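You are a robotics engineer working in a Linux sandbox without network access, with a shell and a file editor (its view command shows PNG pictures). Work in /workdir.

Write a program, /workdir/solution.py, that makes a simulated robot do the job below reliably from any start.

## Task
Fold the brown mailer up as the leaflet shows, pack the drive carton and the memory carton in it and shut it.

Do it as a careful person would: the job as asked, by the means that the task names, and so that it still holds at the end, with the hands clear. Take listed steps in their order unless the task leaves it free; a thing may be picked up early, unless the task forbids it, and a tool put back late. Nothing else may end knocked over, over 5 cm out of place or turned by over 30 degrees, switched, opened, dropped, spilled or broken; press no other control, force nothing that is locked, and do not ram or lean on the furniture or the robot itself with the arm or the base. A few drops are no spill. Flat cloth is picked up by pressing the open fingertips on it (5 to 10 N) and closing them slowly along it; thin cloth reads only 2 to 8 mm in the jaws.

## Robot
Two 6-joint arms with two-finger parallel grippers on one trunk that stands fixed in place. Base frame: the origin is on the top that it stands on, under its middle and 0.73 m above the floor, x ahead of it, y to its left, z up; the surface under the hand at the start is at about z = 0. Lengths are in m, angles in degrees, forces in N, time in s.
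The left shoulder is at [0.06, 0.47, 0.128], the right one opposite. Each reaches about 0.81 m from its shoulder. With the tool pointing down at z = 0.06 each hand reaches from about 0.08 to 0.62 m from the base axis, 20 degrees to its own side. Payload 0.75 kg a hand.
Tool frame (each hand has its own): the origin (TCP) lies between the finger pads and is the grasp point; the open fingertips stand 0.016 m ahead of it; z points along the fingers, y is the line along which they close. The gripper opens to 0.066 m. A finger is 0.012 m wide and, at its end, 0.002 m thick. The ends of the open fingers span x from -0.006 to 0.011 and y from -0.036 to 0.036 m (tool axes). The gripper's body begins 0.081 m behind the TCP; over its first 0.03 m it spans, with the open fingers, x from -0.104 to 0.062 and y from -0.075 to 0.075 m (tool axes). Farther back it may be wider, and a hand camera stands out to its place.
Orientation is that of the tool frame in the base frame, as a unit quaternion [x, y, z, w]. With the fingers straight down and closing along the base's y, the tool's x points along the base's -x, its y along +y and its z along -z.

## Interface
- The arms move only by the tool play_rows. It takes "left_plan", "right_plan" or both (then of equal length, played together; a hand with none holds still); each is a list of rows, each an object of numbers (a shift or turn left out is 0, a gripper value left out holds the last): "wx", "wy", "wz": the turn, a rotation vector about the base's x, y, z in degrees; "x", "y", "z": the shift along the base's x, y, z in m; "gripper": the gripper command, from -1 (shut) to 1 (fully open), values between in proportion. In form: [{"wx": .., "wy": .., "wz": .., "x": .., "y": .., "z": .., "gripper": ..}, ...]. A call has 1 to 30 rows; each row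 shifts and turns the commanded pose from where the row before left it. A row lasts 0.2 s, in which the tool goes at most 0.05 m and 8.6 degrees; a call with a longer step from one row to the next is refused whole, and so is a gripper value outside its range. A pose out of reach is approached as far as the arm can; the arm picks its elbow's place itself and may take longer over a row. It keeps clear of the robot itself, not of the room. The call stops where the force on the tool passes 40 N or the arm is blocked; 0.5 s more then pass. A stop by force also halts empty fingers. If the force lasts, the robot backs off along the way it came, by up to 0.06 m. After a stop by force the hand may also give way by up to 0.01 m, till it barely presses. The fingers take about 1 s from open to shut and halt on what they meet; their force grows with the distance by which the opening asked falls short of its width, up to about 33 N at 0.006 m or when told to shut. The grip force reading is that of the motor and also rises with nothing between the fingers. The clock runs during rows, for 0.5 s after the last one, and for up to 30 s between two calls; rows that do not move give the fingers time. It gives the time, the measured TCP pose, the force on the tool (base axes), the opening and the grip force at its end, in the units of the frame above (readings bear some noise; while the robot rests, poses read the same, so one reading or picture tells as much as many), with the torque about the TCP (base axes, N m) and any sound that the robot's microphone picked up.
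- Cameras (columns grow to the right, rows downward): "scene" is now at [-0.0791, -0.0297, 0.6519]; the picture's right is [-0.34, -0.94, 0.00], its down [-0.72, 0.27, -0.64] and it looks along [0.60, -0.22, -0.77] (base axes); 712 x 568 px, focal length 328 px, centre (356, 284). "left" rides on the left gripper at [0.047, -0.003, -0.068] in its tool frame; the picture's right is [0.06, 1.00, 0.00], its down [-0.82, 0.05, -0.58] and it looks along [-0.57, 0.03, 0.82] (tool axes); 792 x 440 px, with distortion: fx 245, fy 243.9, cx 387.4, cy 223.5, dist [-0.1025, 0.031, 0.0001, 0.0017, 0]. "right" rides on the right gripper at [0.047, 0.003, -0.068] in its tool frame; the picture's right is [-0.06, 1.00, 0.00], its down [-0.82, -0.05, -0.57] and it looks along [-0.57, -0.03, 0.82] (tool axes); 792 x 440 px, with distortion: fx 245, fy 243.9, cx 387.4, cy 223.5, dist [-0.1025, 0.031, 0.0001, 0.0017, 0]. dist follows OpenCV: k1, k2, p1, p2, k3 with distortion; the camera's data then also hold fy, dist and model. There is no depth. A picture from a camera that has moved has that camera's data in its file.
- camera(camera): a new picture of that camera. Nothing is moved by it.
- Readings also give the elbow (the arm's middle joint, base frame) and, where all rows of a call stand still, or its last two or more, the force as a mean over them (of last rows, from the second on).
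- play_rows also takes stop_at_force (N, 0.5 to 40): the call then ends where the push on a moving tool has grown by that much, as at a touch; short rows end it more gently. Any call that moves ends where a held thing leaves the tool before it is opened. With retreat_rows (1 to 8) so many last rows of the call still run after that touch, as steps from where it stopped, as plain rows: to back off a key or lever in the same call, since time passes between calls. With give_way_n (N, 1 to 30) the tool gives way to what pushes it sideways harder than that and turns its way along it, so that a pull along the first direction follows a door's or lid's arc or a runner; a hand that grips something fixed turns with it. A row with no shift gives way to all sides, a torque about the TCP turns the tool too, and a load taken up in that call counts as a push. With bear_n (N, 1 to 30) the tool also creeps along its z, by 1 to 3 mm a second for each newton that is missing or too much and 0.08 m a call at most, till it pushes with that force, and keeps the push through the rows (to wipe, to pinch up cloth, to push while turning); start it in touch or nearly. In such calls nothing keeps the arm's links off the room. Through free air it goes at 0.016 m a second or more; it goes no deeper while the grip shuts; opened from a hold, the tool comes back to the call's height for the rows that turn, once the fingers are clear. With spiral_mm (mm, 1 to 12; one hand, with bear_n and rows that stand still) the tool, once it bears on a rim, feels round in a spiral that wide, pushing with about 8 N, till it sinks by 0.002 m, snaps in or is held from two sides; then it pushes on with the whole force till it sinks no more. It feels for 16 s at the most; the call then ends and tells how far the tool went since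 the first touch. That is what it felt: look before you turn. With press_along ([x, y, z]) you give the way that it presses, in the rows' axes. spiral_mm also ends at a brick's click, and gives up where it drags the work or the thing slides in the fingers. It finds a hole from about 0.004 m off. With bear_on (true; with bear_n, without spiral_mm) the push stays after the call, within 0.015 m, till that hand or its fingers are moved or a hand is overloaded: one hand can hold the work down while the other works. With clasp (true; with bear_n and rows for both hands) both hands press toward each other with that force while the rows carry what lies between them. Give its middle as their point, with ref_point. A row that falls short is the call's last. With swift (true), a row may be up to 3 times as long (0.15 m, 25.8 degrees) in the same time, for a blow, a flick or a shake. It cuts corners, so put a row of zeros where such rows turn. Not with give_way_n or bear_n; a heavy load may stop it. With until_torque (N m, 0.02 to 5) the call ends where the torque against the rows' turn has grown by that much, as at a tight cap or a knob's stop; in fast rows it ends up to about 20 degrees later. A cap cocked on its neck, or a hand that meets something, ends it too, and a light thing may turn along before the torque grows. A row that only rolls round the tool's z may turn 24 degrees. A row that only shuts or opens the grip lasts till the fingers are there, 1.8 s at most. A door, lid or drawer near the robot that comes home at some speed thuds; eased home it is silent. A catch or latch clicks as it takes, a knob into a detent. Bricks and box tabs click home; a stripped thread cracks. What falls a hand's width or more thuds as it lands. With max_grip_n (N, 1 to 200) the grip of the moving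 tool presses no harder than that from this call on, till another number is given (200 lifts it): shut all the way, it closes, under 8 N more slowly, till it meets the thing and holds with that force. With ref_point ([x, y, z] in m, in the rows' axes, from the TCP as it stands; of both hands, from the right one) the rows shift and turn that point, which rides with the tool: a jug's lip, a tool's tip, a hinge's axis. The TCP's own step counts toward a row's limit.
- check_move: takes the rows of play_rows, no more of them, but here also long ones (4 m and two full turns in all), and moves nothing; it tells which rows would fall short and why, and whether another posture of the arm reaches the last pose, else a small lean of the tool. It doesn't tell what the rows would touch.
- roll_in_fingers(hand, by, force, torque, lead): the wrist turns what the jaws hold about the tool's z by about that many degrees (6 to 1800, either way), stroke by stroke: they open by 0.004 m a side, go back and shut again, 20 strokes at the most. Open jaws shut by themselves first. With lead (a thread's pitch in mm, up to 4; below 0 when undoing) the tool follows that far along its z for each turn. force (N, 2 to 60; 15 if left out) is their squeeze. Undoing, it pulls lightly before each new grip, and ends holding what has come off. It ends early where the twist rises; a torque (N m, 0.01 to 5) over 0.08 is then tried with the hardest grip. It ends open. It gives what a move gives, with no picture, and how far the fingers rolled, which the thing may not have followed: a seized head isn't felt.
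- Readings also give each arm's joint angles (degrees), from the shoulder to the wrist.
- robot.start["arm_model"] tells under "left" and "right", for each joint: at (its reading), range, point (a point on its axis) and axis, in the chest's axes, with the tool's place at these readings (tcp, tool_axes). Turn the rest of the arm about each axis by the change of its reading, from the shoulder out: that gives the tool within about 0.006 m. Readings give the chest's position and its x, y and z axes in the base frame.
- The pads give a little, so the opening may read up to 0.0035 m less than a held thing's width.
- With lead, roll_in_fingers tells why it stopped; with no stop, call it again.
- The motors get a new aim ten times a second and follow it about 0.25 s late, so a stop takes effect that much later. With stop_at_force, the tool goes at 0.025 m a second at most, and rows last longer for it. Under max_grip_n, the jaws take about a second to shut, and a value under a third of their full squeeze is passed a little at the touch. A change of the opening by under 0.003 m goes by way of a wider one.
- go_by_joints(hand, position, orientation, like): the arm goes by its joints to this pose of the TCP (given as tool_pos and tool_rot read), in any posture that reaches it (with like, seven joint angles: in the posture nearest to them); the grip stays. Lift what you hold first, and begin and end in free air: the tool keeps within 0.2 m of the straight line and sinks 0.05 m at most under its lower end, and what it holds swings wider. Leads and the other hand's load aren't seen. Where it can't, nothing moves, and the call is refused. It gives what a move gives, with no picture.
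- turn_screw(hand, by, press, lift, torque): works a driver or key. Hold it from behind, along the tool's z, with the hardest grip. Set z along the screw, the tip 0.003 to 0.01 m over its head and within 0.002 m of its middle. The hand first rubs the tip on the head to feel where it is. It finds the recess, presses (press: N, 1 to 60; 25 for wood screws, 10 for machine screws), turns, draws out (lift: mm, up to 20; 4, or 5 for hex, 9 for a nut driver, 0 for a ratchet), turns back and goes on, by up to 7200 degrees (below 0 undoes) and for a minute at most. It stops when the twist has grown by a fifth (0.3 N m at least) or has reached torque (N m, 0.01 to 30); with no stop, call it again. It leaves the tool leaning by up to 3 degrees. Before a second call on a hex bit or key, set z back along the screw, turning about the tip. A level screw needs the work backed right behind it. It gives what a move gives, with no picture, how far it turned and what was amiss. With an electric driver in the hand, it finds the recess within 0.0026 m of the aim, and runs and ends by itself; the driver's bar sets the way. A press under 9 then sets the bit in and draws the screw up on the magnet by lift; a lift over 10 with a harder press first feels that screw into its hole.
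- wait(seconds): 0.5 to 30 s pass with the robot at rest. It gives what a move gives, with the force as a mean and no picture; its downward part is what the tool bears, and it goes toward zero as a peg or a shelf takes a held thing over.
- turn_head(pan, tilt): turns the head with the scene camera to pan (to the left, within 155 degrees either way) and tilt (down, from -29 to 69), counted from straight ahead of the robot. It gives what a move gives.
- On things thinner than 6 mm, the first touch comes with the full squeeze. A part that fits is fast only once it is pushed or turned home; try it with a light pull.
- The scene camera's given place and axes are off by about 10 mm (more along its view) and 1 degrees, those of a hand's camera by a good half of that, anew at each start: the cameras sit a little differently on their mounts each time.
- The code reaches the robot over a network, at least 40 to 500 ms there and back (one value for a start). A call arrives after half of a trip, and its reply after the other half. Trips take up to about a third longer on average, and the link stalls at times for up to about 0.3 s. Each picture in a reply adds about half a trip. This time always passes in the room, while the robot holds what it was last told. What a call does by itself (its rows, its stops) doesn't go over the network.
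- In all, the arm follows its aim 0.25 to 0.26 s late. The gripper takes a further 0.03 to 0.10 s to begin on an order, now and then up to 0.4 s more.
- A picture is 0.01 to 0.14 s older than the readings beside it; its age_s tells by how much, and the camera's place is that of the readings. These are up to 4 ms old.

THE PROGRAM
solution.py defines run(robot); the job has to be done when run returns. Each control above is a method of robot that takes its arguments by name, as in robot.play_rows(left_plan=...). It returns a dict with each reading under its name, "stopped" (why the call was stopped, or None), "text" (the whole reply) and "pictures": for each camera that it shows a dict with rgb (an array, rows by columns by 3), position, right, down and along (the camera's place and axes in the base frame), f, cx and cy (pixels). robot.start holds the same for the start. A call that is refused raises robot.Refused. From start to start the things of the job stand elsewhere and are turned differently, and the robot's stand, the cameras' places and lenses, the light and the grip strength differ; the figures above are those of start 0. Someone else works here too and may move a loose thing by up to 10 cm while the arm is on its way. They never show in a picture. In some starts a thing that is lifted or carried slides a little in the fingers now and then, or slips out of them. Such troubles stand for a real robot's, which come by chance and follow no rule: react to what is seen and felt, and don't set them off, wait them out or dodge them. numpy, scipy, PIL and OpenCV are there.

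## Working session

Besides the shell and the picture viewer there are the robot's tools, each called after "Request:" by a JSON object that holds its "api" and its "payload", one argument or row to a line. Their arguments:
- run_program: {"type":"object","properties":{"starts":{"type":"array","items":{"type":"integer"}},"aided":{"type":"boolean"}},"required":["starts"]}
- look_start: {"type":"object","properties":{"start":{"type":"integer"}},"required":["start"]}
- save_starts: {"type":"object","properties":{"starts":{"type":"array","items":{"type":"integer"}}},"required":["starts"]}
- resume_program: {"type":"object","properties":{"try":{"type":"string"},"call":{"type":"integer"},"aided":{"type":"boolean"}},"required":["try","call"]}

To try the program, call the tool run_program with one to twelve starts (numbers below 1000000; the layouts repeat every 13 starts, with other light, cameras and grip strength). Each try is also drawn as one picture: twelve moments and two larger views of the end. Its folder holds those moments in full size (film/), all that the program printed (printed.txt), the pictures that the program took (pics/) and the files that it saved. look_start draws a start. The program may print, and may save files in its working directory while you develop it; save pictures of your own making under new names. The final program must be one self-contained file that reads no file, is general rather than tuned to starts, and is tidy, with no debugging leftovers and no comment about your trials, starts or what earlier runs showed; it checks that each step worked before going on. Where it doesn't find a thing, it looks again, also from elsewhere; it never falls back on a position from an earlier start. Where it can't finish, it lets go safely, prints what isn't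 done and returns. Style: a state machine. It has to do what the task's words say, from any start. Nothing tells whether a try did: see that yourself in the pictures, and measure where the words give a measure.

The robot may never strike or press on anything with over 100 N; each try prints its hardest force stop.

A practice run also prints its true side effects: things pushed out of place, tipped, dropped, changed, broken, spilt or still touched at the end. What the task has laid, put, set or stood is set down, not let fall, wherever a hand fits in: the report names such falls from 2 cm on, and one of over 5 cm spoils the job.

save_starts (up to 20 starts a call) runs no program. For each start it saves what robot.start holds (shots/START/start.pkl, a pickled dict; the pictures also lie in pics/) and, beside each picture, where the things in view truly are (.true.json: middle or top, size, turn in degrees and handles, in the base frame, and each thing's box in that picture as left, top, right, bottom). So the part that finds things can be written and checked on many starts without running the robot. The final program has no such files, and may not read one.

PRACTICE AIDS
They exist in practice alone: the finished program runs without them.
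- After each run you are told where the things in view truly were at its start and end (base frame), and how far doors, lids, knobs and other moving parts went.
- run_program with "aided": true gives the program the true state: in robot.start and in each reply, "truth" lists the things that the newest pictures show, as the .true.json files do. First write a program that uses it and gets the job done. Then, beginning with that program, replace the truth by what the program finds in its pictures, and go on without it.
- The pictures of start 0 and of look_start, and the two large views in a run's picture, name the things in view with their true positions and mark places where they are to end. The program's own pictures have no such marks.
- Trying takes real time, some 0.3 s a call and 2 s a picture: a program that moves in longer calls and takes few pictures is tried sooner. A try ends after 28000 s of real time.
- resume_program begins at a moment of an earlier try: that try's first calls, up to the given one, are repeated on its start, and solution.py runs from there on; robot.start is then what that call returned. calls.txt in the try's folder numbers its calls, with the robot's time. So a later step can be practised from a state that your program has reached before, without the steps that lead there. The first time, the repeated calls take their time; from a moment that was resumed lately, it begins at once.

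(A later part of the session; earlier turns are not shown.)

```bash
cd /workdir && cat src/job.py
```

```text
# ---------------------------------------------------------------- the job
# Places are in mm here. They are written for the left side of the box and mirrored for the right.

HAND = {1: "left", -1: "right"}
MIRROR = np.diag([1.0, -1, 1, 1])
Carton = namedtuple("Carton", "hue length width height x y")    # x, y: where in the box the hand is to leave it
CARTONS = {"drive carton": Carton(108, 104, 54, 18, -10, 30), "memory carton": Carton(65, 88, 46, 17, 3, -35)}
EAR = ("front ear", 1)                                          # the ear by which the blank is first gripped
DOWN = pointing(0, 90)
PLACE = {"x": 6, "y": 6, "yaw": 2}                              # how far a mailer on the table may be off
STANDING = {**PLACE, "x": 8, "back": 3, "lid": 2, "flap": 6}    # the same for the open box
HELD = {"x": 7, "y": 6, "yaw": 3, "tilt": 3, "lift": 1.5, "roll": 1, "front": 3, "back": 4, "lid": 1.5}
TIPPED = {**HELD, "x": 18, "tilt": 9, "lift": 3, "front": 9, "back": 9}
PACKING = {"x": 260, "y": 0, "yaw": -9}                         # where the right forearm clears the upright lid
LID_STATES = ("fold_wings", "turn_box", "grip_flap", "tuck_flap", "press_lid")


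def placed(position, rotation, point=TIP):
    """The pose of a hand that has a point of its own at the position."""
    return pose(np.asarray(position, float) / 1000 - rotation @ point, rotation)


def mirrored(frame, side):
    return frame if side > 0 else MIRROR @ frame @ MIRROR


def fingertip(which, opening=OPEN):
    return TIP + [0, which * (opening / 2 + 0.001), 0]


def backed(tool, distance):
    return tool @ pose((0, 0, -distance / 1000))


def spot(panel, angles, point):
    """Where a point of the flat blank gets to when the creases are folded."""
    return apply(folded(panel, angles), np.asarray(point, float) / 1000) * 1000


def apart(a, b):
    """How far, at the most, the corners of two box frames lie from each other."""
    corners = np.array([(0.06, 0.1, 0), (-0.06, -0.1, 0), (0.06, -0.1, 0)])
    return np.linalg.norm(apply(a, corners) - apply(b, corners), axis=1).max() * 1000


def require(condition, problem):
    if not condition:
        raise Failed(problem)


class Job:
    """A state machine: each state is a method that checks its own work and names the next state."""

    def __init__(self, robot):
        self.rig = Rig(robot)
        self.arms = self.rig.arms
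        self.eyes = Eyes(self.rig)
        self.shape = {"x": 280, "y": 40, "yaw": 0}      # what is known of the mailer
        self.side = -1                                  # the side that is being built
        self.holder = None                              # the hand that holds the mailer
        self.ground = 0                                 # the height at which the left fingertip feels the table
        self.load = None                                # where the carton in the right hand was picked up
        self.clicks = Counter()                         # of the tabs, by side
        self.failures = Counter()
        self.failed = None
        self.to_do = ["front wall", "back wall", "right wall", "left wall", *CARTONS, "lid wings", "tuck flap", "lid"]

    def run(self, state="survey"):
        while state != "done":
            state = self.step(state)
        print("Not done: " + ", ".join(self.to_do) if self.to_do else "The mailer is folded, packed and shut.")

    def step(self, state):
        try:
            return getattr(self, state)()
        except (Failed, self.rig.robot.Refused) as failure:
            print(f"{state}: {failure}")
            if state == "give_up":
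                return "done"
            if state != "recover":
                self.failed = state
            self.failures[self.failed] += 1
            return "recover" if self.failures[self.failed] < 5 else "give_up"

    def done(self, part):
        if part in self.to_do:
            self.to_do.remove(part)

    # ------------------------------------------------------------ tools of the states

    @property
    def box(self):
        return box_of(self.shape)

    def at(self, side, position, rotation, point=TIP):
        return self.box @ mirrored(placed(position, rotation, point), side)

    def over(self, side, position, heading, dip, point=TIP):
        """Like at, but heading and dip count from the table, however the box is tipped."""
        tipped = (turn(Z, -self.shape["yaw"]) @ self.box)[:3, :3]
        return self.at(side, position, mirrored(pose(rotation=tipped), side)[:3, :3].T @ pointing(heading, dip), point)

    @staticmethod
    def parked(side):
        return mirrored(placed((285, 285, 190), pointing(-40, 80)), side)

    def park(self, *sides):
        self.rig.move({HAND[side]: self.parked(side) for side in sides}, speed=0.2)

    def withdraw(self, side):
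        """A hand lets go of the mailer, backs off and parks."""
        hand = HAND[side]
        arm = self.arms[hand]
        if 0.001 < arm.opening < 0.036:
            self.rig.move({}, grip={hand: 0.036}, hold=3, max_grip_n=200)
        away = backed(arm.tool, 70 * (arm.tool[2, 3] < 0.18))
        self.rig.move({hand: [away, pose(max(0.18 - away[2, 3], 0) * Z) @ away]}, speed=0.08, free=False)
        self.park(side)

    def doubts(self, shape):
        """How badly a shape goes with the table under it and with the hand that holds it."""
        frames = frames_of(shape)
        heights = np.einsum("nj,nj->n", frames[PIECE_PANEL, 2, :3], PIECE_MIDDLE) + frames[PIECE_PANEL, 2, 3]
        misfits = [min(heights.min() - 0.0005, 0) / 0.003]
        if self.holder:
            grasp = self.grasp_of(shape)
            misfits += [*(apply(grasp, TIP) - apply(self.grasp, TIP)) / [0.005, 0.005, 0.004], *(grasp - self.grasp)[:3, 1] / 0.09]
        return np.array(misfits)

    def look(self, spread, expect=None, hands=(), scan=None):
        """Brings what is known of the mailer up to date; tells how far it lay from where it was thought to."""
        views = [self.eyes.view(name) for name in ("scene", *hands)]
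        guess = {**self.shape, **(expect or {})}
        fits = [fit_shape(views, guess, spread, self.doubts)]
        if not self.holder and agreement(views, fits[0][0]) < 0.85:
            fits += [fit_shape(views, other, {**spread, **PLACE}, self.doubts) for other in hunt_shape(views[:1], guess, 120, 75)]
        shape = max(fits, key=lambda fit: fit[1])[0]
        if scan:
            shape = max(({**shape, **dict(zip(scan, angles))} for angles in product(*scan.values())),
                        key=lambda other: evidence(views[-1:], other, 2) - sum(abs(other[name] - guess.get(name, 0)) for name in scan) / 10)
            shape = fit_shape(views, shape, {**spread, **dict.fromkeys(scan, 3)}, self.doubts)[0]
        self.fit = agreement(views, shape)
        require(self.fit > 0.6, "the mailer is not seen")
        self.shape, self.views = shape, views
        self.feel_front()
        return apart(box_of(guess), self.box)

    def feel_front(self):
        """The jaws that hold the front wall tell its angle better than a picture."""
        if self.holder and self.held_panel == "front":
            x, _, z = self.arms[self.holder].tool[:3, 1] @ self.box[:3, :3]
            self.shape["front"] = np.degrees(np.arctan2(z, x) + np.pi / 2) % 180

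    def approach(self, paths, spread=PLACE, **options):
        """Brings hands to their places by the mailer and makes sure that it still lies there."""
        self.rig.place(paths(), **{"tolerance": 0.003, **options})
        shifted = self.look(spread)
        require(shifted < 20, "the mailer has been moved")
        if shifted > 2:
            self.rig.place({hand: path[-1] if isinstance(path, list) else path for hand, path in paths().items()}, tolerance=0.003)

    def hold(self, side, panel):
        """Notes that a hand holds a panel."""
        self.holder, self.held_panel, self.sink = HAND[side], panel, 0
        arm = self.arms[self.holder]
        if self.rig.miss(self.holder, arm.goal) > 0.007:
            self.rig.move({self.holder: arm.tool}, speed=0.05, free=False)
        self.feel_front()
        self.grasp = self.grasp_of(self.shape)

    def grasp_of(self, shape):
        """The holder's pose on the panel that it holds."""
        return np.linalg.inv(box_of(shape) @ folded(self.held_panel, shape)) @ self.arms[self.holder].tool

    def carry(self, speed=0.1, sink=None, **goal):
        """The holder leads the mailer into another posture, aiming so many mm (sink) into the table."""
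        def panel(posture):
            return box_of(posture) @ folded(self.held_panel, posture)

        start = {name: self.shape.get(name, 0) for name in ("x", "y", "yaw", "tilt", "roll", "lift", "front")}
        start["lift"] -= max(self.sink, 0)
        self.sink = self.sink if sink is None else sink
        goal = {**start, "roll": 0, "lift": -self.sink, **goal}
        grasp = np.linalg.inv(panel(start)) @ self.arms[self.holder].goal
        path = [panel({name: start[name] + share * (goal[name] - start[name]) for name in start}) @ grasp
                for share in np.linspace(0, 1, 5)[1:]]
        self.rig.move({self.holder: path}, speed, free=False, hold=2)
        require(self.arms[self.holder].opening > 0.001, "the mailer has slipped out")
        self.shape.update(goal, lift=max(goal["lift"], 0))

    def lean(self, force=15):
        """The holder presses the tipped mailer down, so that the table keeps it from sliding."""
        for _ in range(4):
            lack = force - self.arms[self.holder].force[2]
            if lack > 2 and self.sink < 22:
                self.carry(0.03, sink=self.sink + min(lack, 7))

    def tip(self, **goal):
        """Brings the mailer, lying on its back wall, to a tilt and its front wall to an angle."""
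        for _ in range(5):
            self.carry(0.05, **goal)
            self.lean()
            self.look(TIPPED, {"back": goal["tilt"]} if self.side < 0 else {})
            if all(abs(self.shape[name] - goal[name]) < {"tilt": 3, "front": 2}[name] for name in goal):
                return
        raise Failed("the mailer does not lie on its back wall")

    # ------------------------------------------------------------ states

    def survey(self):
        """Finds the blank, and from its pictures the errors of the cameras and the joints."""
        self.rig.settle()
        self.rig.move({HAND[side]: self.parked(side) for side in HAND}, speed=0.2, grip=dict.fromkeys(HANDS, OPEN))
        for pan, tilt in ((0, 60), (0, 50), (-20, 58), (20, 58)):
            self.rig.call("turn_head", pan=pan, tilt=tilt)
            scene = self.eyes.view("scene")
            blank = hunt_shape([scene], {"x": 280, "y": 40, "yaw": 0}, 180, 66)[0]
            scene.camera = self.eyes.register(scene, blank)
            if agreement([scene], blank) > 0.7:
                break
        else:
            raise Failed("the flat mailer is not found")
        views = [scene]
        for position, bearing in (((250, 150, 150), (-60, 55, -80)), ((320, 100, 100), (-10, 90, -70)),
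                                  ((370, 230, 140), (-130, 55, -80)), ((360, 220, 140), (-90, 45, 30)),
                                  ((170, 90, 150), (-80, 55, 40)), ((245, 165, 110), (-30, 55, 100))):
            self.rig.move({HAND[side]: mirrored(placed(position, pointing(*bearing)), side) for side in HAND}, speed=0.2, hold=1)
            views += [self.eyes.view(hand) for hand in HANDS]
        self.park(1, -1)
        self.shape = self.eyes.calibrate(views, blank)
        require(np.median([agreement([view], self.shape) for view in views]) > 0.6, "the pictures of the blank disagree")
        require(self.look(PLACE) < 10, "the blank has been moved")
        return "align"

    def align(self):
        """Slides the blank under two fingertips to where both arms work best."""
        goal = {"x": 255, "y": 65, "yaw": 15}

        def tip(side, shape, height):
            return box_of(shape) @ placed((0, side * 140, height), pointing(-side * 70 - 0.7 * shape["yaw"], 78))

        def pressing(side, shape):
            reach = np.linalg.norm((tip(side, shape, 0)[:3, 3] - self.arms[HAND[side]].points[0])[:2])
            return tip(side, shape, card[side] - 100 * reach ** 3)      # an arm is the softer the farther it reaches

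        card = dict.fromkeys(HAND, 4.5)
        for _ in range(7):
            off = {name: goal[name] - self.shape[name] for name in goal}
            if max(abs(off["x"]), abs(off["y"]), 2.5 * abs(off["yaw"])) < 12:
                self.rig.move({HAND[side]: tip(side, self.shape, 110) for side in HAND})
                return "grip_front" if self.shape.get("front", 0) > 25 else "raise_front" if self.shape.get(EAR, 0) > 17 else "lift_ear"
            self.approach(lambda: {HAND[side]: tip(side, self.shape, 25) for side in HAND}, grip=dict.fromkeys(HANDS, 0))
            way = [{name: self.shape[name] + share * (off[name] + np.clip(0.3 * off[name], -6, 6)) for name in goal}
                   for share in np.linspace(0, 1, 4)]
            self.rig.move({HAND[side]: pressing(side, way[0]) for side in HAND}, speed=0.03)
            card = {side: apply(self.arms[hand].tool, TIP)[2] * 1000 for side, hand in HAND.items()}
            self.rig.move({HAND[side]: [pressing(side, shape) for shape in way[1:]] + [tip(side, way[-1], 25)] for side in HAND},
                          speed=0.05, free=False)
            self.look({"x": 12, "y": 12, "yaw": 4}, goal)
        raise Failed("the blank does not slide")

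    def lift_ear(self):
        """The right hand pins the blank; a left fingertip bears on the edge of the front ear and raises it."""
        lower, pin, rod = fingertip(1), pointing(90, 55, 90), pointing(-149, 66, -90)
        edge, outward = np.array([112.0, 137, 0]), np.array([*cos_sin(31), 0])
        self.rig.move({"right": self.at(1, (-40, -60, 60), pin), "left": self.at(1, (90, 170, 80), pointing(-120, 75, -45))},
                      grip={"left": OPEN, "right": 0})
        self.rig.move({"right": self.at(1, (-35, 40, 30), pin), "left": self.at(1, edge + 12 * outward + 50 * Z, rod, lower)})
        for _ in range(5):
            self.approach(lambda: {"right": self.at(1, (-33, 50, 20), pin), "left": self.at(1, edge + 10 * outward + 12 * Z, rod, lower)})
            radial = (apply(self.box, edge / 1000) - self.arms["left"].points[0]) * [1, 1, 0] @ self.box[:3, :3]
            radial /= np.linalg.norm(radial)
            push = -24 * (outward - 0.6 * (outward @ radial) * radial)
            self.rig.move({"right": self.at(1, (-33, 45, -15), pin), "left": self.at(1, edge + 10 * outward - 8 * Z, rod, lower)}, speed=0.04)
            self.ground = apply(self.arms["left"].tool, lower)[2] * 1000
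            self.rig.move({"left": self.at(1, edge + push + (self.ground - 5.5) * Z, rod, lower)}, speed=0.04, free=False)
            self.rig.move({"left": [self.at(1, spot(EAR, {EAR: angle, "front": angle / 4}, edge) + share * push, rod, lower)
                                    for angle, share in ((0, 0.6), (15, 0.6), (30, 0.7), (46, 0.9))]}, speed=0.03, free=False)
< truncated lines 281-538 >
... 100), finger), self.at(side, (60, 200, 150), finger)]}, speed=0.08, free=False)
                self.clicks[side] += self.rig.clicks - clicks
            require(self.clicks[side] >= 2, f"the tabs of the {hand} wall do not click")
        return "fetch"

    @staticmethod
    def locate(carton, view):
        place = find_carton(view, carton)
        return None if place is None else place @ turn(Z, 180 * (abs((yaw_of(place) - 30 + 180) % 360 - 180) > 90))

    def search(self, name):
        """Looks for a carton from the head, then from the right hand at one lookout after another."""
        place = self.locate(CARTONS[name], self.eyes.view("scene"))
        for position, heading in (((260, -330, 190), 0), ((290, -20, 170), 0), ((230, -200, 200), 80), ((400, -330, 170), 30)):
            if place is None:
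                self.rig.move({"right": placed(position, pointing(heading, 100))}, hold=1)
                place = self.locate(CARTONS[name], self.eyes.view("right"))
        require(place is not None, f"the {name} is not found")
        return place

    def in_box(self, carton, view):
        """Whether all that a view shows of a carton lies within the box, and leaves room for the tuck flap."""
        pixels = next(carton_patches(view, carton), None)
        if pixels is None:
            return False
        spots = (view.on_level(pixels, 0.021) - self.box[:2, 3]) @ self.box[:2, :2] * 1000
        front = 50 + 2 * max(self.failures["stow"] - 1, 0)
        return (np.abs(spots) < [68, 97]).all(1).mean() > 0.97 and np.percentile(spots[:, 0], 99.5) < front

    def over_carton(self, place, height):
        """The right hand's pose over the next carton. Near the arm's own base it leans and shifts away from that."""
        x, y, _ = apply(np.linalg.inv(place), self.arms["right"].points[0]) * 1000
        share = np.sign(y) * np.clip((145 + 42 * abs(y) / np.hypot(x, y) - np.hypot(x, y)) / 25, 0, 1)
        room = (OPEN * 1000 - CARTONS[self.to_do[0]].width) / 2 - 4
        return place @ placed((15, -share * room, height), turn(X, 15 * share)[:3, :3] @ DOWN)

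    def fetch(self):
        """The right hand picks the next carton up."""
        self.park(1, -1)
        self.look(STANDING)
        if apart(self.box, box_of({**PACKING, "x": 252})) > 45:
            return "take_wall"
        name = self.to_do[0]
        if name not in CARTONS:
            return "fold_wings"
        carton, place = CARTONS[name], self.search(name)
        for height in (130, *[70 + 7 * self.failures["fetch"]] * 3):
            self.rig.place({"right": self.over_carton(place, height)}, grip={"right": OPEN}, tolerance=0.003)
            view = self.eyes.view("right")
            if self.in_box(carton, view):
                self.done(name)
                self.withdraw(-1)
                return "fetch"
            before, place = place, self.locate(carton, view)
            require(place is not None, f"the {name} has been moved")
            if height < 100 and apart(before, place) < 12:
                break
        self.rig.place({"right": self.over_carton(place, 34)})
        self.rig.move({"right": self.over_carton(place, 6)}, speed=0.03)
        require(self.rig.miss("right", self.over_carton(place, 6)) < 0.008, f"a finger has met the {name}")
        self.rig.move({}, grip={"right": 0}, hold=5)
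        self.load = place
        require(self.is_loaded(), f"the {name} is not gripped")
        self.rig.move({"right": self.over_carton(place, 120)})
        return "stow"

    def is_loaded(self):
        return self.load is not None and abs(self.arms["right"].opening * 1000 + 2 - CARTONS[self.to_do[0]].width) < 4

    def stow(self):
        """The right hand sets the carton down against the back wall, out of the flap's way, and sees that it lies there."""
        name = self.to_do[0]
        carton = CARTONS[name]
        inside = lambda x, z: self.at(1, (x, carton.y, z), DOWN)
        self.rig.move({"right": self.at(1, (40, -150, 125), pointing(25, 90))})
        require(self.is_loaded(), f"the {name} has slipped out")
        self.approach(lambda: {"right": [inside(30, 100), inside(15, 82)]}, STANDING, tolerance=0.0015)
        require(self.is_loaded(), f"the {name} has slipped out")
        self.rig.move({"right": inside(15, 45)}, speed=0.05)
        self.rig.place({"right": inside(14, 28)}, speed=0.05, tolerance=0.002)
        self.rig.move({"right": [inside(carton.x + 4, 26), inside(carton.x, 8)]}, speed=0.03, hold=1)
        self.rig.move({}, grip={"right": carton.width / 1000 + 0.006}, hold=4)
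        self.load = None
        self.rig.move({"right": [inside(carton.x + 6, 45), inside(30, 110)]}, speed=0.08, hold=1)
        self.look(STANDING)
        packed = self.in_box(carton, self.eyes.view("right"))
        self.rig.move({"right": self.at(-1, (40, 170, 150), pointing(-30, 80))})
        require(packed, f"the {name} does not lie in the box")
        self.done(name)
        return "fetch"

    def put_back(self):
        """Sets the carton in the right hand down where it was picked up."""
        self.rig.move({"right": pose(0.08 * Z) @ self.arms["right"].tool}, speed=0.08)
        self.rig.move({"right": self.over_carton(self.load, 120)})
        self.rig.place({"right": self.over_carton(self.load, 8)}, speed=0.06, tolerance=0.003)
        self.rig.move({}, grip={"right": OPEN}, hold=4)
        self.load = None

    def on_wing(self, side, wing, lid, back, reach=31):
        cos, sin = cos_sin(10)
        grasp = placed((-197, 86.8 + reach, HALF), np.array([[sin, 0, cos], [cos, 0, -sin], [0, 1, 0]]))
        return self.box @ mirrored(folded(("wing", 1), {"back": back, "lid": lid, ("wing", 1): wing}) @ grasp, side)

    def fold_wings(self):
        """Each hand grips a wing of the lid and folds it; together they lead the wings into the box."""
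        def astride(side, reach=31):
            return self.on_wing(side, self.shape.get(("wing", side), 0), self.shape["lid"], self.shape["back"], reach)

        self.look(STANDING)
        self.approach(lambda: {HAND[side]: [backed(astride(side, 60), 110), backed(astride(side), 45)] for side in HAND},
                      STANDING, grip=dict.fromkeys(HANDS, 0.04))
        self.rig.place({HAND[side]: astride(side) for side in HAND}, speed=0.08, tolerance=0.003)
        self.rig.move({}, grip=dict.fromkeys(HANDS, 0), hold=5)
        require(min(arm.opening for arm in self.arms.values()) > 0.001, "the lid's wings are not gripped")
        self.shape.update(x=232, y=0, yaw=0)
        self.rig.move({HAND[side]: [self.on_wing(side, max(wing, self.shape.get(("wing", side), 0)), 0, 84) for wing in (0, 25, 50, 72, 94)]
                       for side in HAND}, speed=0.08, free=False, hold=1)
        self.rig.move({HAND[side]: [self.on_wing(side, wing, lid, 88) for wing, lid in ((94, 20), (93, 35), (91, 50))]
                       for side in HAND}, speed=0.06, free=False, hold=1)
        self.look({**PLACE, "back": 1, "lid": 4}, {"back": 87, "lid": 52, ("wing", 1): 88, ("wing", -1): 88})
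        require(self.shape["lid"] > 42, "the wings do not go into the box")
        self.done("lid wings")
        return "turn_box"

    def leave_lid(self, side):
        hand = HAND[side]
        self.rig.move({}, grip={hand: 0.036}, hold=3)
        behind = backed(self.arms[hand].goal, 38)
        self.rig.move({hand: behind}, speed=0.06, free=False)
        self.rig.move({hand: pose(side * 0.07 * self.box[:3, 1]) @ behind})

    def turn_box(self):
        """The right hand keeps its wing, and turns the box by it so that the left one can reach the flap."""
        self.leave_lid(1)
        self.hold(-1, "floor")
        self.carry(0.06, x=245, y=5, yaw=-22)
        self.rig.move({"left": self.at(1, (40, 190, 170), pointing(-130, 35))})
        self.look({"x": 10, "y": 10, "yaw": 5, "back": 1, "lid": 3})
        return "grip_flap"

    def on_lid(self, lid, gap):
        return self.at(-1, spot("lid", {"back": 89, "lid": lid}, (-157, 0, -gap)), pointing(-70, 55))

    def on_flap(self, flap, lid, twist=0):
        """The left hand's grip on the flap's end, turned by so many degrees more than the flap."""
        cos, sin = cos_sin(28)
        grip = np.array([-275, 73, HALF])
        grasp = turn(Y, twist, grip / 1000) @ placed(grip, np.array([[cos, 0, -sin], [-sin, 0, -cos], [0, 1, 0]]))
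        return self.box @ folded("flap", {"back": 89, "lid": lid, "flap": flap}) @ grasp

    def grip_flap(self):
        """The left hand grips the end of the tuck flap, and holds the lid by it, half open."""
        flap, lid = self.shape.get("flap", 0), self.shape["lid"] + self.shape["back"] - 89
        self.rig.place({"left": [pose(gap * self.box[:3, 1]) @ self.on_flap(flap, lid) for gap in (0.08, 0.03)]},
                       grip={"left": 0.05 if lid < 60 else 0.032}, tolerance=0.003)
        self.rig.place({"left": self.on_flap(flap, lid)}, speed=0.08)
        self.rig.move({}, grip={"left": 0}, hold=5)
        require(self.arms["left"].opening > 0.001, "the tuck flap is not gripped")
        if self.holder:
            self.leave_lid(-1)
            self.holder = None
        self.shape.update(x=245, y=5, yaw=-20)
        self.rig.move({"left": self.on_flap(flap, 48)}, speed=0.05)
        self.look({**PLACE, "back": 1, "lid": 2}, {"back": 87, "lid": 50})
        return "tuck_flap"

    def tuck_flap(self):
        """With a right fingertip behind the foot of the box, the left hand bends the flap under the lid and lowers it
        behind the front wall. It pushes back as it does: the back wall then leans outward, which widens the gap."""
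        stop, push = pointing(-5, 63), pose(-0.008 * self.box[:3, 0])
        self.rig.place({"right": [self.at(-1, (-30, 170, 140), pointing(-50, 75)), self.at(-1, (-82, 80, 85), pointing(-30, 78)),
                                  self.at(-1, (-80, -20, 50), pointing(-12, 68)), self.at(-1, (-76, -58, 22), stop),
                                  self.at(-1, (-67, -58, 12), stop)]}, grip={"right": 0}, tolerance=0.002)
        self.rig.move({"left": [self.on_flap(flap, 48, flap / 12) for flap in (20, 40, 60, 80) if flap > self.shape.get("flap", 0)]
                       + [push @ self.on_flap(104, 48, 9)]}, speed=0.08, hold=1)
        self.rig.move({"left": [push @ self.on_flap(104, lid, 9) for lid in (54, 61, 68)]}, speed=0.03, free=False)
        self.rig.place({"right": [self.at(-1, (-85, -44, 32), pointing(-12, 72)), self.at(-1, (-85, -10, 95), pointing(-30, 78)),
                                  self.on_lid(68, 28)]}, tolerance=0.004)
        self.rig.move({"right": self.on_lid(68, -4)}, speed=0.04)
        self.rig.move({"left": self.on_flap(94, 68), "right": self.on_lid(72, -5)}, speed=0.03, free=False, grip={"left": 0.01}, hold=3)
        self.rig.move({"left": backed(self.on_flap(94, 68), 45)}, speed=0.05, free=False)
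        self.rig.move({"right": self.on_lid(79, -6)}, speed=0.03, free=False, hold=1)
        self.look_at_lid(back=88, lid=74, flap=94)
        require(self.is_tucked(), "the tuck flap is not behind the front wall")
        self.done("tuck flap")
        return "press_lid"

    def look_at_lid(self, **expect):
        """Looks at the lid and its flap from the side, with the left hand."""
        self.rig.move({"left": self.at(1, (95, 135, 135), pointing(-100, 45))}, grip={"left": OPEN}, hold=1)
        self.look({**PLACE, "yaw": 5, "back": 1, "lid": 4}, expect, hands=["left"], scan={"lid": range(0, 99, 4), "flap": range(0, 105, 6)})

    def is_tucked(self):
        """Outside the box the flap would spring back much farther."""
        return self.shape["flap"] > 70 and self.shape["back"] + self.shape["lid"] > 151

    def press_lid(self):
        """A fingertip presses the lid home."""
        press = pointing(-100, 40)
        self.rig.place({"left": [self.at(1, (70, 150, 135), press), self.at(1, (40, 60, 125), press)]}, grip={"left": 0}, tolerance=0.004)
        self.rig.move({"left": self.at(1, (42, 60, 56), press)}, speed=0.04, hold=3)
        self.rig.move({"left": self.at(1, (42, 60, 100), press), "right": pose(0.04 * Z) @ self.arms["right"].tool}, speed=0.05, free=False)
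        self.rig.move({"left": self.at(1, (70, 150, 135), press), "right": self.parked(-1)})
        self.look_at_lid(back=86, lid=93, flap=86)
        require(self.is_tucked() and self.shape["back"] + self.shape["lid"] > 174, "the lid does not stay shut")
        self.park(1)
        self.done("tuck flap")
        self.done("lid")
        return "done"

    def clear_hands(self):
        """Takes away the hands that do not hold the mailer."""
        if self.holder and self.arms[self.holder].opening < 0.001:
            self.holder = None
        if self.is_loaded():
            self.put_back()
        self.load = None
        for side, hand in HAND.items():
            if hand != self.holder:
                if self.failed in LID_STATES and 0.001 < self.arms[hand].opening < 0.02:
                    self.leave_lid(side)
                self.withdraw(side)

    def recover(self):
        """Clears the hands, looks afresh, and picks the state to go on from."""
        self.clear_hands()
        if self.failed == "survey":
            return "survey"
        if self.failed in LID_STATES:
            self.look_at_lid()
            if self.shape["lid"] > 30:
                return "press_lid" if self.is_tucked() else "grip_flap"
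            self.look(PLACE, scan={("wing", side): range(0, 95, 6) for side in HAND})
            return "fold_wings" if max(self.shape["wing", side] for side in HAND) > 20 else "fetch"
        if self.holder:
            if self.failed in ("roll_inner", "hand_over", "leave_wall"):
                self.shape.update({("outer", self.side): 52, ("top", self.side): 40, ("inner", self.side): 50})
            self.look(TIPPED)
            if self.failed in ("lay_back", "raise_side", "roll_inner", "hand_over", "leave_wall"):
                return "lay_back"
            if self.failed == "set_down":
                return "set_down"
            self.carry(tilt=0, front=90, sink=0, x=299, y=60 * (self.side < 0), yaw=0)
            self.look({**HELD, "back": 6})
            return "fold_ears" if self.shape.get("back", 0) > 30 else "raise_back"
        if "right wall" in self.to_do:
            self.look({**PLACE, "front": 6, EAR: 6}, {"tilt": 0, "lift": 0, "roll": 0}, scan={"front": range(0, 70, 4), EAR: range(0, 60, 4)})
            return "align"
        self.look({**STANDING, "lid": 5})
        return "take_wall" if "left wall" in self.to_do else "press_tabs"

    def give_up(self):
        """Sets down what the hands hold, and takes them away."""
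        self.clear_hands()
        if self.holder:
            self.carry(tilt=0, sink=0, x=280)
            self.holder = None
            self.clear_hands()
        return "done"
```

```bash
cd /workdir && sed -n 278,420p src/job.py
```

```text
            self.rig.move({"left": self.at(1, edge + push + (self.ground - 5.5) * Z, rod, lower)}, speed=0.04, free=False)
            self.rig.move({"left": [self.at(1, spot(EAR, {EAR: angle, "front": angle / 4}, edge) + share * push, rod, lower)
                                    for angle, share in ((0, 0.6), (15, 0.6), (30, 0.7), (46, 0.9))]}, speed=0.03, free=False)
            self.rig.move({"left": self.at(1, edge + 20 * outward + 35 * Z, rod, lower), "right": self.at(1, (-33, 45, 20), pin)},
                          speed=0.06, free=False)
            self.look({**PLACE, "front": 1}, {EAR: 28}, hands=["left"], scan={EAR: range(0, 50, 3)})
            if self.shape[EAR] > 17:
                return "raise_front"
        raise Failed("the front ear does not come off the table")

    def raise_front(self):
        """The left hand slips a finger under the raised ear, grips it and creases the front wall by it."""
        lower, pin = fingertip(1), pointing(90, 55, 90)
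        grasp = placed((88, 105, HALF), pointing(-120, 0, -90))
        scoop = (folded(EAR, {EAR: 58}) @ grasp)[:3, :3]

        def by_ear(front):
            return self.box @ folded(EAR, {EAR: min(80, 58 + 0.4 * front), "front": front}) @ grasp

        self.approach(lambda: {"left": self.at(1, (112, 165, 30), scoop, lower), "right": self.at(1, (0, -15, 30), pin)},
                      grip={"left": OPEN, "right": 0}, tolerance=0.006)
        self.rig.place({"left": self.at(1, (105, 160, self.ground + 6), scoop, lower), "right": self.at(1, (0, -15, 20), pin)}, tolerance=0.003)
        self.rig.move({"right": self.at(1, (0, -20, -15), pin)}, speed=0.05)
        self.rig.move({"left": [self.at(1, (x, y, self.ground + z), scoop, lower) for x, y, z in ((98, 135, 5), (87, 102, 8))]}, speed=0.05)
        self.rig.move({"left": by_ear(0)}, speed=0.015, grip={"left": [0.012]}, free=False, hold=1)
        self.rig.move({}, grip={"left": 0}, hold=4)
        require(self.arms["left"].opening > 0.001, "the front ear is not gripped")
        self.rig.move({"left": [by_ear(front) for front in (15, 30, 45, 60, 72, 85)]}, speed=0.06, free=False, hold=3)
        self.rig.move({"left": by_ear(55)}, speed=0.06, free=False)
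        self.rig.move({}, grip={"left": 0.03}, hold=3)
        self.rig.move({"left": backed(by_ear(55), 70)}, speed=0.08, free=False)
        self.rig.move({"right": self.at(1, (0, -25, 40), pin)}, speed=0.06, free=False)
        self.rig.move({"right": self.at(1, (-40, -190, 130), pointing(40, 70)), "left": self.at(1, (80, 130, 120), pointing(-90, 85))})
        self.look({**PLACE, "front": 6, EAR: 6}, {"front": 44, EAR: 46}, scan={"front": range(0, 70, 4)})
        require(self.shape["front"] > 25, "the front wall does not stay up")
        self.done("front wall")
        return "grip_front"

    def grip_front(self):
        """The left hand takes the front wall upright between its jaws; it holds the mailer by it from now on."""
        def astride(front, depth=0):
            return self.box @ folded("front", {"front": front}) @ placed((75 + depth, 45, HALF), turn(Y, 90)[:3, :3] @ pointing(-90, 63))

        slope = np.clip(self.shape["front"] + 8, 50, 90)
        self.approach(lambda: {"left": [backed(astride(slope, 10), 90), backed(astride(slope, 10), 62)]}, grip={"left": 0.05})
        self.rig.move({"left": astride(slope, 10)}, speed=0.06)
        self.rig.move({"left": astride(slope)}, speed=0.02, grip={"left": 0.012}, hold=2)
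        self.rig.move({}, grip={"left": 0}, hold=4)
        require(0.001 < self.arms["left"].opening < 0.004, "the front wall is not gripped")
        self.rig.move({"left": [astride(front) for front in np.linspace(slope, 90, 4)[1:]]}, speed=0.06, free=False, hold=2)
        self.look({**PLACE, "front": 1}, {"front": 90})
        self.hold(1, "front")
        return "raise_back"

    def raise_back(self):
        """The right hand pins the back wall while the left tips the floor up and over against it."""
        pin = pointing(-30, 50, -30)
        self.carry(x=360, y=60, yaw=4)
        self.look(HELD)
        flat = dict(self.shape)
        self.rig.place({"right": [self.at(-1, (-114, 130, 90), pin), self.at(-1, (-114, 80, 20), pin)]}, grip={"right": 0}, tolerance=0.003)
        self.rig.move({"right": self.at(-1, (-112, 82, -12), pin)}, speed=0.04)
        self.carry(tilt=50, front=50)
        self.carry(tilt=95, front=30, sink=8)
        self.lean()
        self.rig.move({"right": [box_of(flat) @ mirrored(placed(position, pin), -1)
                                 for position in ((-118, 84, 10), (-170, 140, 20), (-150, 230, 90))]}, speed=0.08, free=False)
        self.carry(tilt=120)
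        self.carry(tilt=60, front=50, sink=0, x=375)
        self.carry(tilt=0, front=90)
        self.carry(x=299, yaw=0)
        self.look({**HELD, "back": 3}, {"back": 53}, scan={"back": range(0, 80, 2)})
        require(self.shape["back"] > 34, "the back wall does not stay up")
        self.done("back wall")
        return "fold_ears"

    def fold_ears(self):
        """The free hand pushes the two ears of its side far round, so that they stay about square."""
        side = self.side
        ears = [("back ear", side), ("front ear", side)][::side]
        for _ in range(3):
            for ear in dropwhile(lambda ear: self.shape.get(ear, 0) > 66, ears):
                self.push_ear(ear[0])
            self.rig.move({HAND[side]: self.at(side, (0, 205, 75), pointing(-90, 80))}, grip={HAND[side]: OPEN}, hold=2)
            self.look(HELD, dict.fromkeys(ears, 78), hands=[HAND[side]])
            for ear in ears:
                self.shape[ear] = max(range(0, 140, 4), key=lambda angle: brown_cover(self.views[1], {**self.shape, ear: angle}, ear))
            if min(self.shape[ear] for ear in ears) > 66:
                self.rig.move({HAND[side]: self.at(side, (40, 250, 120), pointing(-90, 70))}, grip={HAND[side]: 0})
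                return "lay_back"
        raise Failed(f"the ears on the {HAND[side]} do not stay folded")

    def push_ear(self, name):
        side, hand = self.side, HAND[self.side]
        wall, way = ("front", 1) if name == "front ear" else ("back", -1)

        def tip(angle):
            return spot((name, 1), {wall: self.shape[wall], (name, 1): angle}, (way * 96, 133, -3))

        def finger(angle):
            upright = self.shape["back"] > 70       # the hand then has to keep off the lid's wing
            swing = 25 * np.clip(angle / 90, 0, 1) * upright
            return pointing(-90, 45, -90) if way > 0 else pointing(-100 - swing, 42 - 8 * upright, -90)

        behind = tip(-25) + 14 * min(way, 0) * X
        self.rig.place({hand: [self.at(side, behind + (0, 45, 20), finger(0)), self.at(side, behind + 3 * Z, finger(0))]},
                       tolerance=0.004, grip={hand: 0})
        self.rig.place({hand: [self.at(side, tip(angle), finger(angle)) for angle in (0, 30, 60, 90, 120, 155)]}, speed=0.08, tolerance=0.004)
        self.rig.move({hand: [self.at(side, tip(100), finger(100)), self.at(side, (way * 25, 170, 50), finger(0))]}, speed=0.1, free=False)

    def lay_back(self):
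        """Tips the mailer onto its back wall, short of square: the ears then stand clear of the side wall's crease."""
        if self.side < 0:
            self.carry(tilt=45, front=70, sink=-8, x=390, y=60, yaw=3)
            self.carry(tilt=88, front=78, sink=-10, x=410)
            self.carry(0.05, sink=6)
            self.look(TIPPED, {"back": 88})
            require(self.shape["tilt"] > 70, "the mailer does not tip onto its back wall")
            self.lean()
            self.tip(tilt=80, front=80)
        else:
            self.carry(0.05, sink=-12)
            self.carry(tilt=86, x=399, y=0, yaw=0)
            self.carry(0.05, sink=4)
            self.look({**HELD, "x": 10, "tilt": 7})
            require(self.shape["tilt"] > 70, "the mailer does not tip onto its back wall")
        return "roll_inner" if self.shape.get(("outer", self.side), 0) > 30 else "raise_side"

    def raise_side(self):
        """A fingertip sweeps the side wall up against the ears."""
        side = self.side
        hand = HAND[side]

        def behind(angle, reach):
            cos, sin = cos_sin(angle)
            return 37, 98 + reach * cos + 6 * sin, HALF + reach * sin - 6 * cos

        self.rig.place({hand: [self.over(side, (100, 220, 40), -100, 60), self.over(side, (100, 260, -30), -115, 60),
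                               self.over(side, (35, 200, -25), -115, 60)]}, grip={hand: 0}, tolerance=0.004)
        self.rig.move({hand: [self.over(side, behind(angle, reach), heading, dip) for angle, reach, heading, dip in (
            (0, 100, -115, 60), (20, 100, -115, 60), (40, 100, -115, 60), (60, 95, -105, 50), (88, 85, -105, 50))]}, speed=0.06, free=False)
        self.rig.move({hand: self.over(side, (35, 175, 70), -100, 55)})
        self.look({**HELD, ("outer", side): 6}, {("outer", side): 52, ("front ear", side): 87, ("back ear", side): 87},
```

```bash
cd /workdir && sed -n 420,545p src/job.py
```

```text
        self.look({**HELD, ("outer", side): 6}, {("outer", side): 52, ("front ear", side): 87, ("back ear", side): 87},
                  scan={("outer", side): range(0, 90, 4)})
        require(self.shape["outer", side] > 30, f"the {hand} side wall does not stay up")
        return "roll_inner"

    def span(self, outer, inner, x=-5, dip=22):
        """The pose and opening that put the working hand's fingertips at two (y, z) places in the box."""
        gap = np.subtract(outer, inner)
        opening = (np.hypot(*gap) - 2) / 1000
        return self.over(self.side, (x, *inner), np.degrees(np.arctan2(gap[1], gap[0])), dip, fingertip(-1, opening)), opening

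    def stroke(self, spans, exact=False, **options):
        hand = HAND[self.side]
        poses, openings = map(list, zip(*spans))
        if exact:
            self.rig.place({hand: poses}, grip={hand: openings}, **options)
        else:
            self.rig.move({hand: poses}, grip={hand: openings}, free=False, **options)

    def roll_inner(self):
        """One finger keeps the outer wall upright while the other rolls the inner wall over and down to its slots."""
        side = self.side
        hand, outer, top, inner = HAND[side], ("outer", side), ("top", side), ("inner", side)
        spread = {**HELD, outer: 3, top: 8, inner: 8}
        clicks = self.rig.clicks
        self.stroke([(self.over(side, position, heading, dip), 0.05) for position, heading, dip in (
            ((35, 205, 45), -95, 62), ((40, 235, 25), -65, 78), ((35, 260, 25), -10, 68), ((10, 265, 30), -3, 42), ((-2, 245, 25), -28, 28))]
                    + [self.span((212, 26), (172, 58), dip=30)], exact=True, tolerance=0.003)
        to_come = 91 - self.shape["tilt"]       # each degree of tilt brings the wall a millimetre along the fingers
        self.stroke([self.span((174, 39), (135, 72), dip=27), self.span((139, 45 + to_come), (102, 81 + to_come))], speed=0.06)
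        self.shape.update({outer: 89, top: 4, inner: 3, ("front ear", side): 90, ("back ear", side): 90})
        self.tip(tilt=90, **({"front": 85} if side < 0 else {}))
        self.stroke([self.span((122, 48), (85, 84)), self.span((102, 50), (64, 85)), self.span((100, 46), (54, 72))], speed=0.04)
        self.look(spread, {top: 60, inner: 13})
        self.stroke([self.span((100, 38), (54, 56)), self.span((100, 25), (63, 35), -12, 26)], speed=0.04)
        self.look(spread, {top: 80, inner: 40})
        self.stroke([self.span((101, 12), (76, 12), -18, 28)], exact=True, speed=0.04, tolerance=0.002)
        self.stroke([self.span((101, 22), (84, 22), -18, 28), self.span((101, 32), (88.5, 32), -18, 28)], speed=0.015)
        self.look(spread, {outer: 90, top: 78, inner: 100})
        if self.rig.clicks < clicks + 2:
            self.seat_tabs()
        self.clicks[side] += self.rig.clicks - clicks
        self.shape.update({outer: 90, top: 80, inner: 100})
        return "hand_over" if side < 0 else "leave_wall"

    def seat_tabs(self):
        """Squeezes the double wall, then leans on it with a light grip: its foot swings over the slots."""
        hand = HAND[self.side]
        self.rig.move({}, grip={hand: 0}, hold=5)
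        self.rig.move({}, grip={hand: 0}, hold=5, max_grip_n=10)
        upright, pivot = self.arms[hand].tool, apply(self.box, (0, self.side * 0.094, 0.045))
        self.rig.move({hand: [turn(self.side * self.box[:3, 0], angle, pivot) @ upright for angle in (5, 10, 15, 19)]},
                      speed=0.02, hold=2, free=False)
        self.rig.move({hand: upright}, grip={hand: 0.02}, hold=3, free=False, max_grip_n=200)

    def hand_over(self):
        """The right hand takes the finished right wall, and stands the mailer up for its left side."""
        self.rig.place({"right": self.over(-1, (-10, 94.5, 14), 0, 30)}, grip={"right": 0.024}, speed=0.06)
        self.rig.move({}, grip={"right": 0}, hold=5)
        require(0.006 < self.arms["right"].opening < 0.012, "the right wall is not double")
        self.rig.move({}, grip={"left": 0.05}, hold=3)
        self.rig.move({"left": backed(self.arms["left"].tool, 80)}, speed=0.08)
        self.rig.move({"left": [self.over(1, (80, 130, 100), -30, 50), self.parked(1)]})
        self.holder = None
        self.look(HELD)
        self.hold(-1, "floor")
        self.carry(tilt=0, sink=2, x=309, y=0, yaw=0)
        self.look(HELD)
        self.done("right wall")
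        self.side = 1
        return "fold_ears"

    def take_wall(self):
        """The right hand takes the finished right wall from above, and brings the box back to the middle."""
        grip = lambda: self.at(-1, (-10, 94.5, 14), pointing(0, 120))
        self.approach(lambda: {"right": [backed(grip(), 150), backed(grip(), 80)]}, STANDING, grip={"right": 0.045})
        self.rig.place({"right": grip()}, speed=0.06, tolerance=0.003)
        self.rig.move({}, grip={"right": 0}, hold=5)
        require(0.006 < self.arms["right"].opening < 0.012, "the right wall is not gripped")
        self.look(HELD)
        self.hold(-1, "floor")
        if "left wall" not in self.to_do:
            return "set_down"
        self.carry(tilt=0, sink=2, x=309, y=0, yaw=0)
        self.look(HELD)
        return "fold_ears"

    def leave_wall(self):
        """The left hand backs off the finished left wall."""
        self.rig.move({}, grip={"left": 0.055}, hold=2)
        self.look(HELD)
        self.rig.move({"left": [self.over(1, (-5, 95, 35), -5, 28), self.over(1, (15, 95, 90), -5, 30)]}, speed=0.08)
        self.rig.move({"left": [self.over(1, (25, 150, 95), -20, 40), self.over(1, (60, 230, 60), -50, 65)]}, speed=0.1)
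        self.look(HELD, scan={("outer", 1): (52, 90), ("top", 1): (40, 80), ("inner", 1): (60, 100)})
        require(self.shape["outer", 1] > 75, "the left wall springs open")
        self.done("left wall")
        return "set_down"

    def set_down(self):
        """Stands the folded box on the table and lets go of it."""
        self.carry(tilt=0, sink=3, **PACKING)
        self.rig.move({}, grip={"right": 0.055}, hold=3)
        self.rig.move({"right": backed(self.arms["right"].tool, 80)}, speed=0.08)
        self.rig.move({"right": self.at(-1, (60, 200, 150), pointing(-60, 75))})
        self.holder = None
        self.look({**STANDING, "y": 8, "yaw": 3}, {"lift": 0, "roll": 0, "tilt": 0, "back": 86, "front": 84, "lid": 0})
        return "press_tabs"

    def press_tabs(self):
        """Presses down each side wall whose tabs have not been heard to click."""
        for side, hand in HAND.items():
            for x in (30, 15):
                if self.clicks[side] >= 2:
                    break
                clicks, finger = self.rig.clicks, pointing(-90, 80)
                self.approach(lambda: {hand: [self.at(side, (60, 170, 130), finger), self.at(side, (x, 93, 110), finger),
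                                              self.at(side, (x, 93, 76), finger)]}, STANDING, grip={hand: 0}, tolerance=0.0015)
                self.rig.move({hand: self.at(side, (x, 93, 50), finger)}, speed=0.03, hold=2)
                self.rig.move({hand: [self.at(side, (x, 93, 100), finger), self.at(side, (60, 200, 150), finger)]}, speed=0.08, free=False)
                self.clicks[side] += self.rig.clicks - clicks
            require(self.clicks[side] >= 2, f"the tabs of the {hand} wall do not click")
        return "fetch"

    @staticmethod
    def locate(carton, view):
        place = find_carton(view, carton)
```

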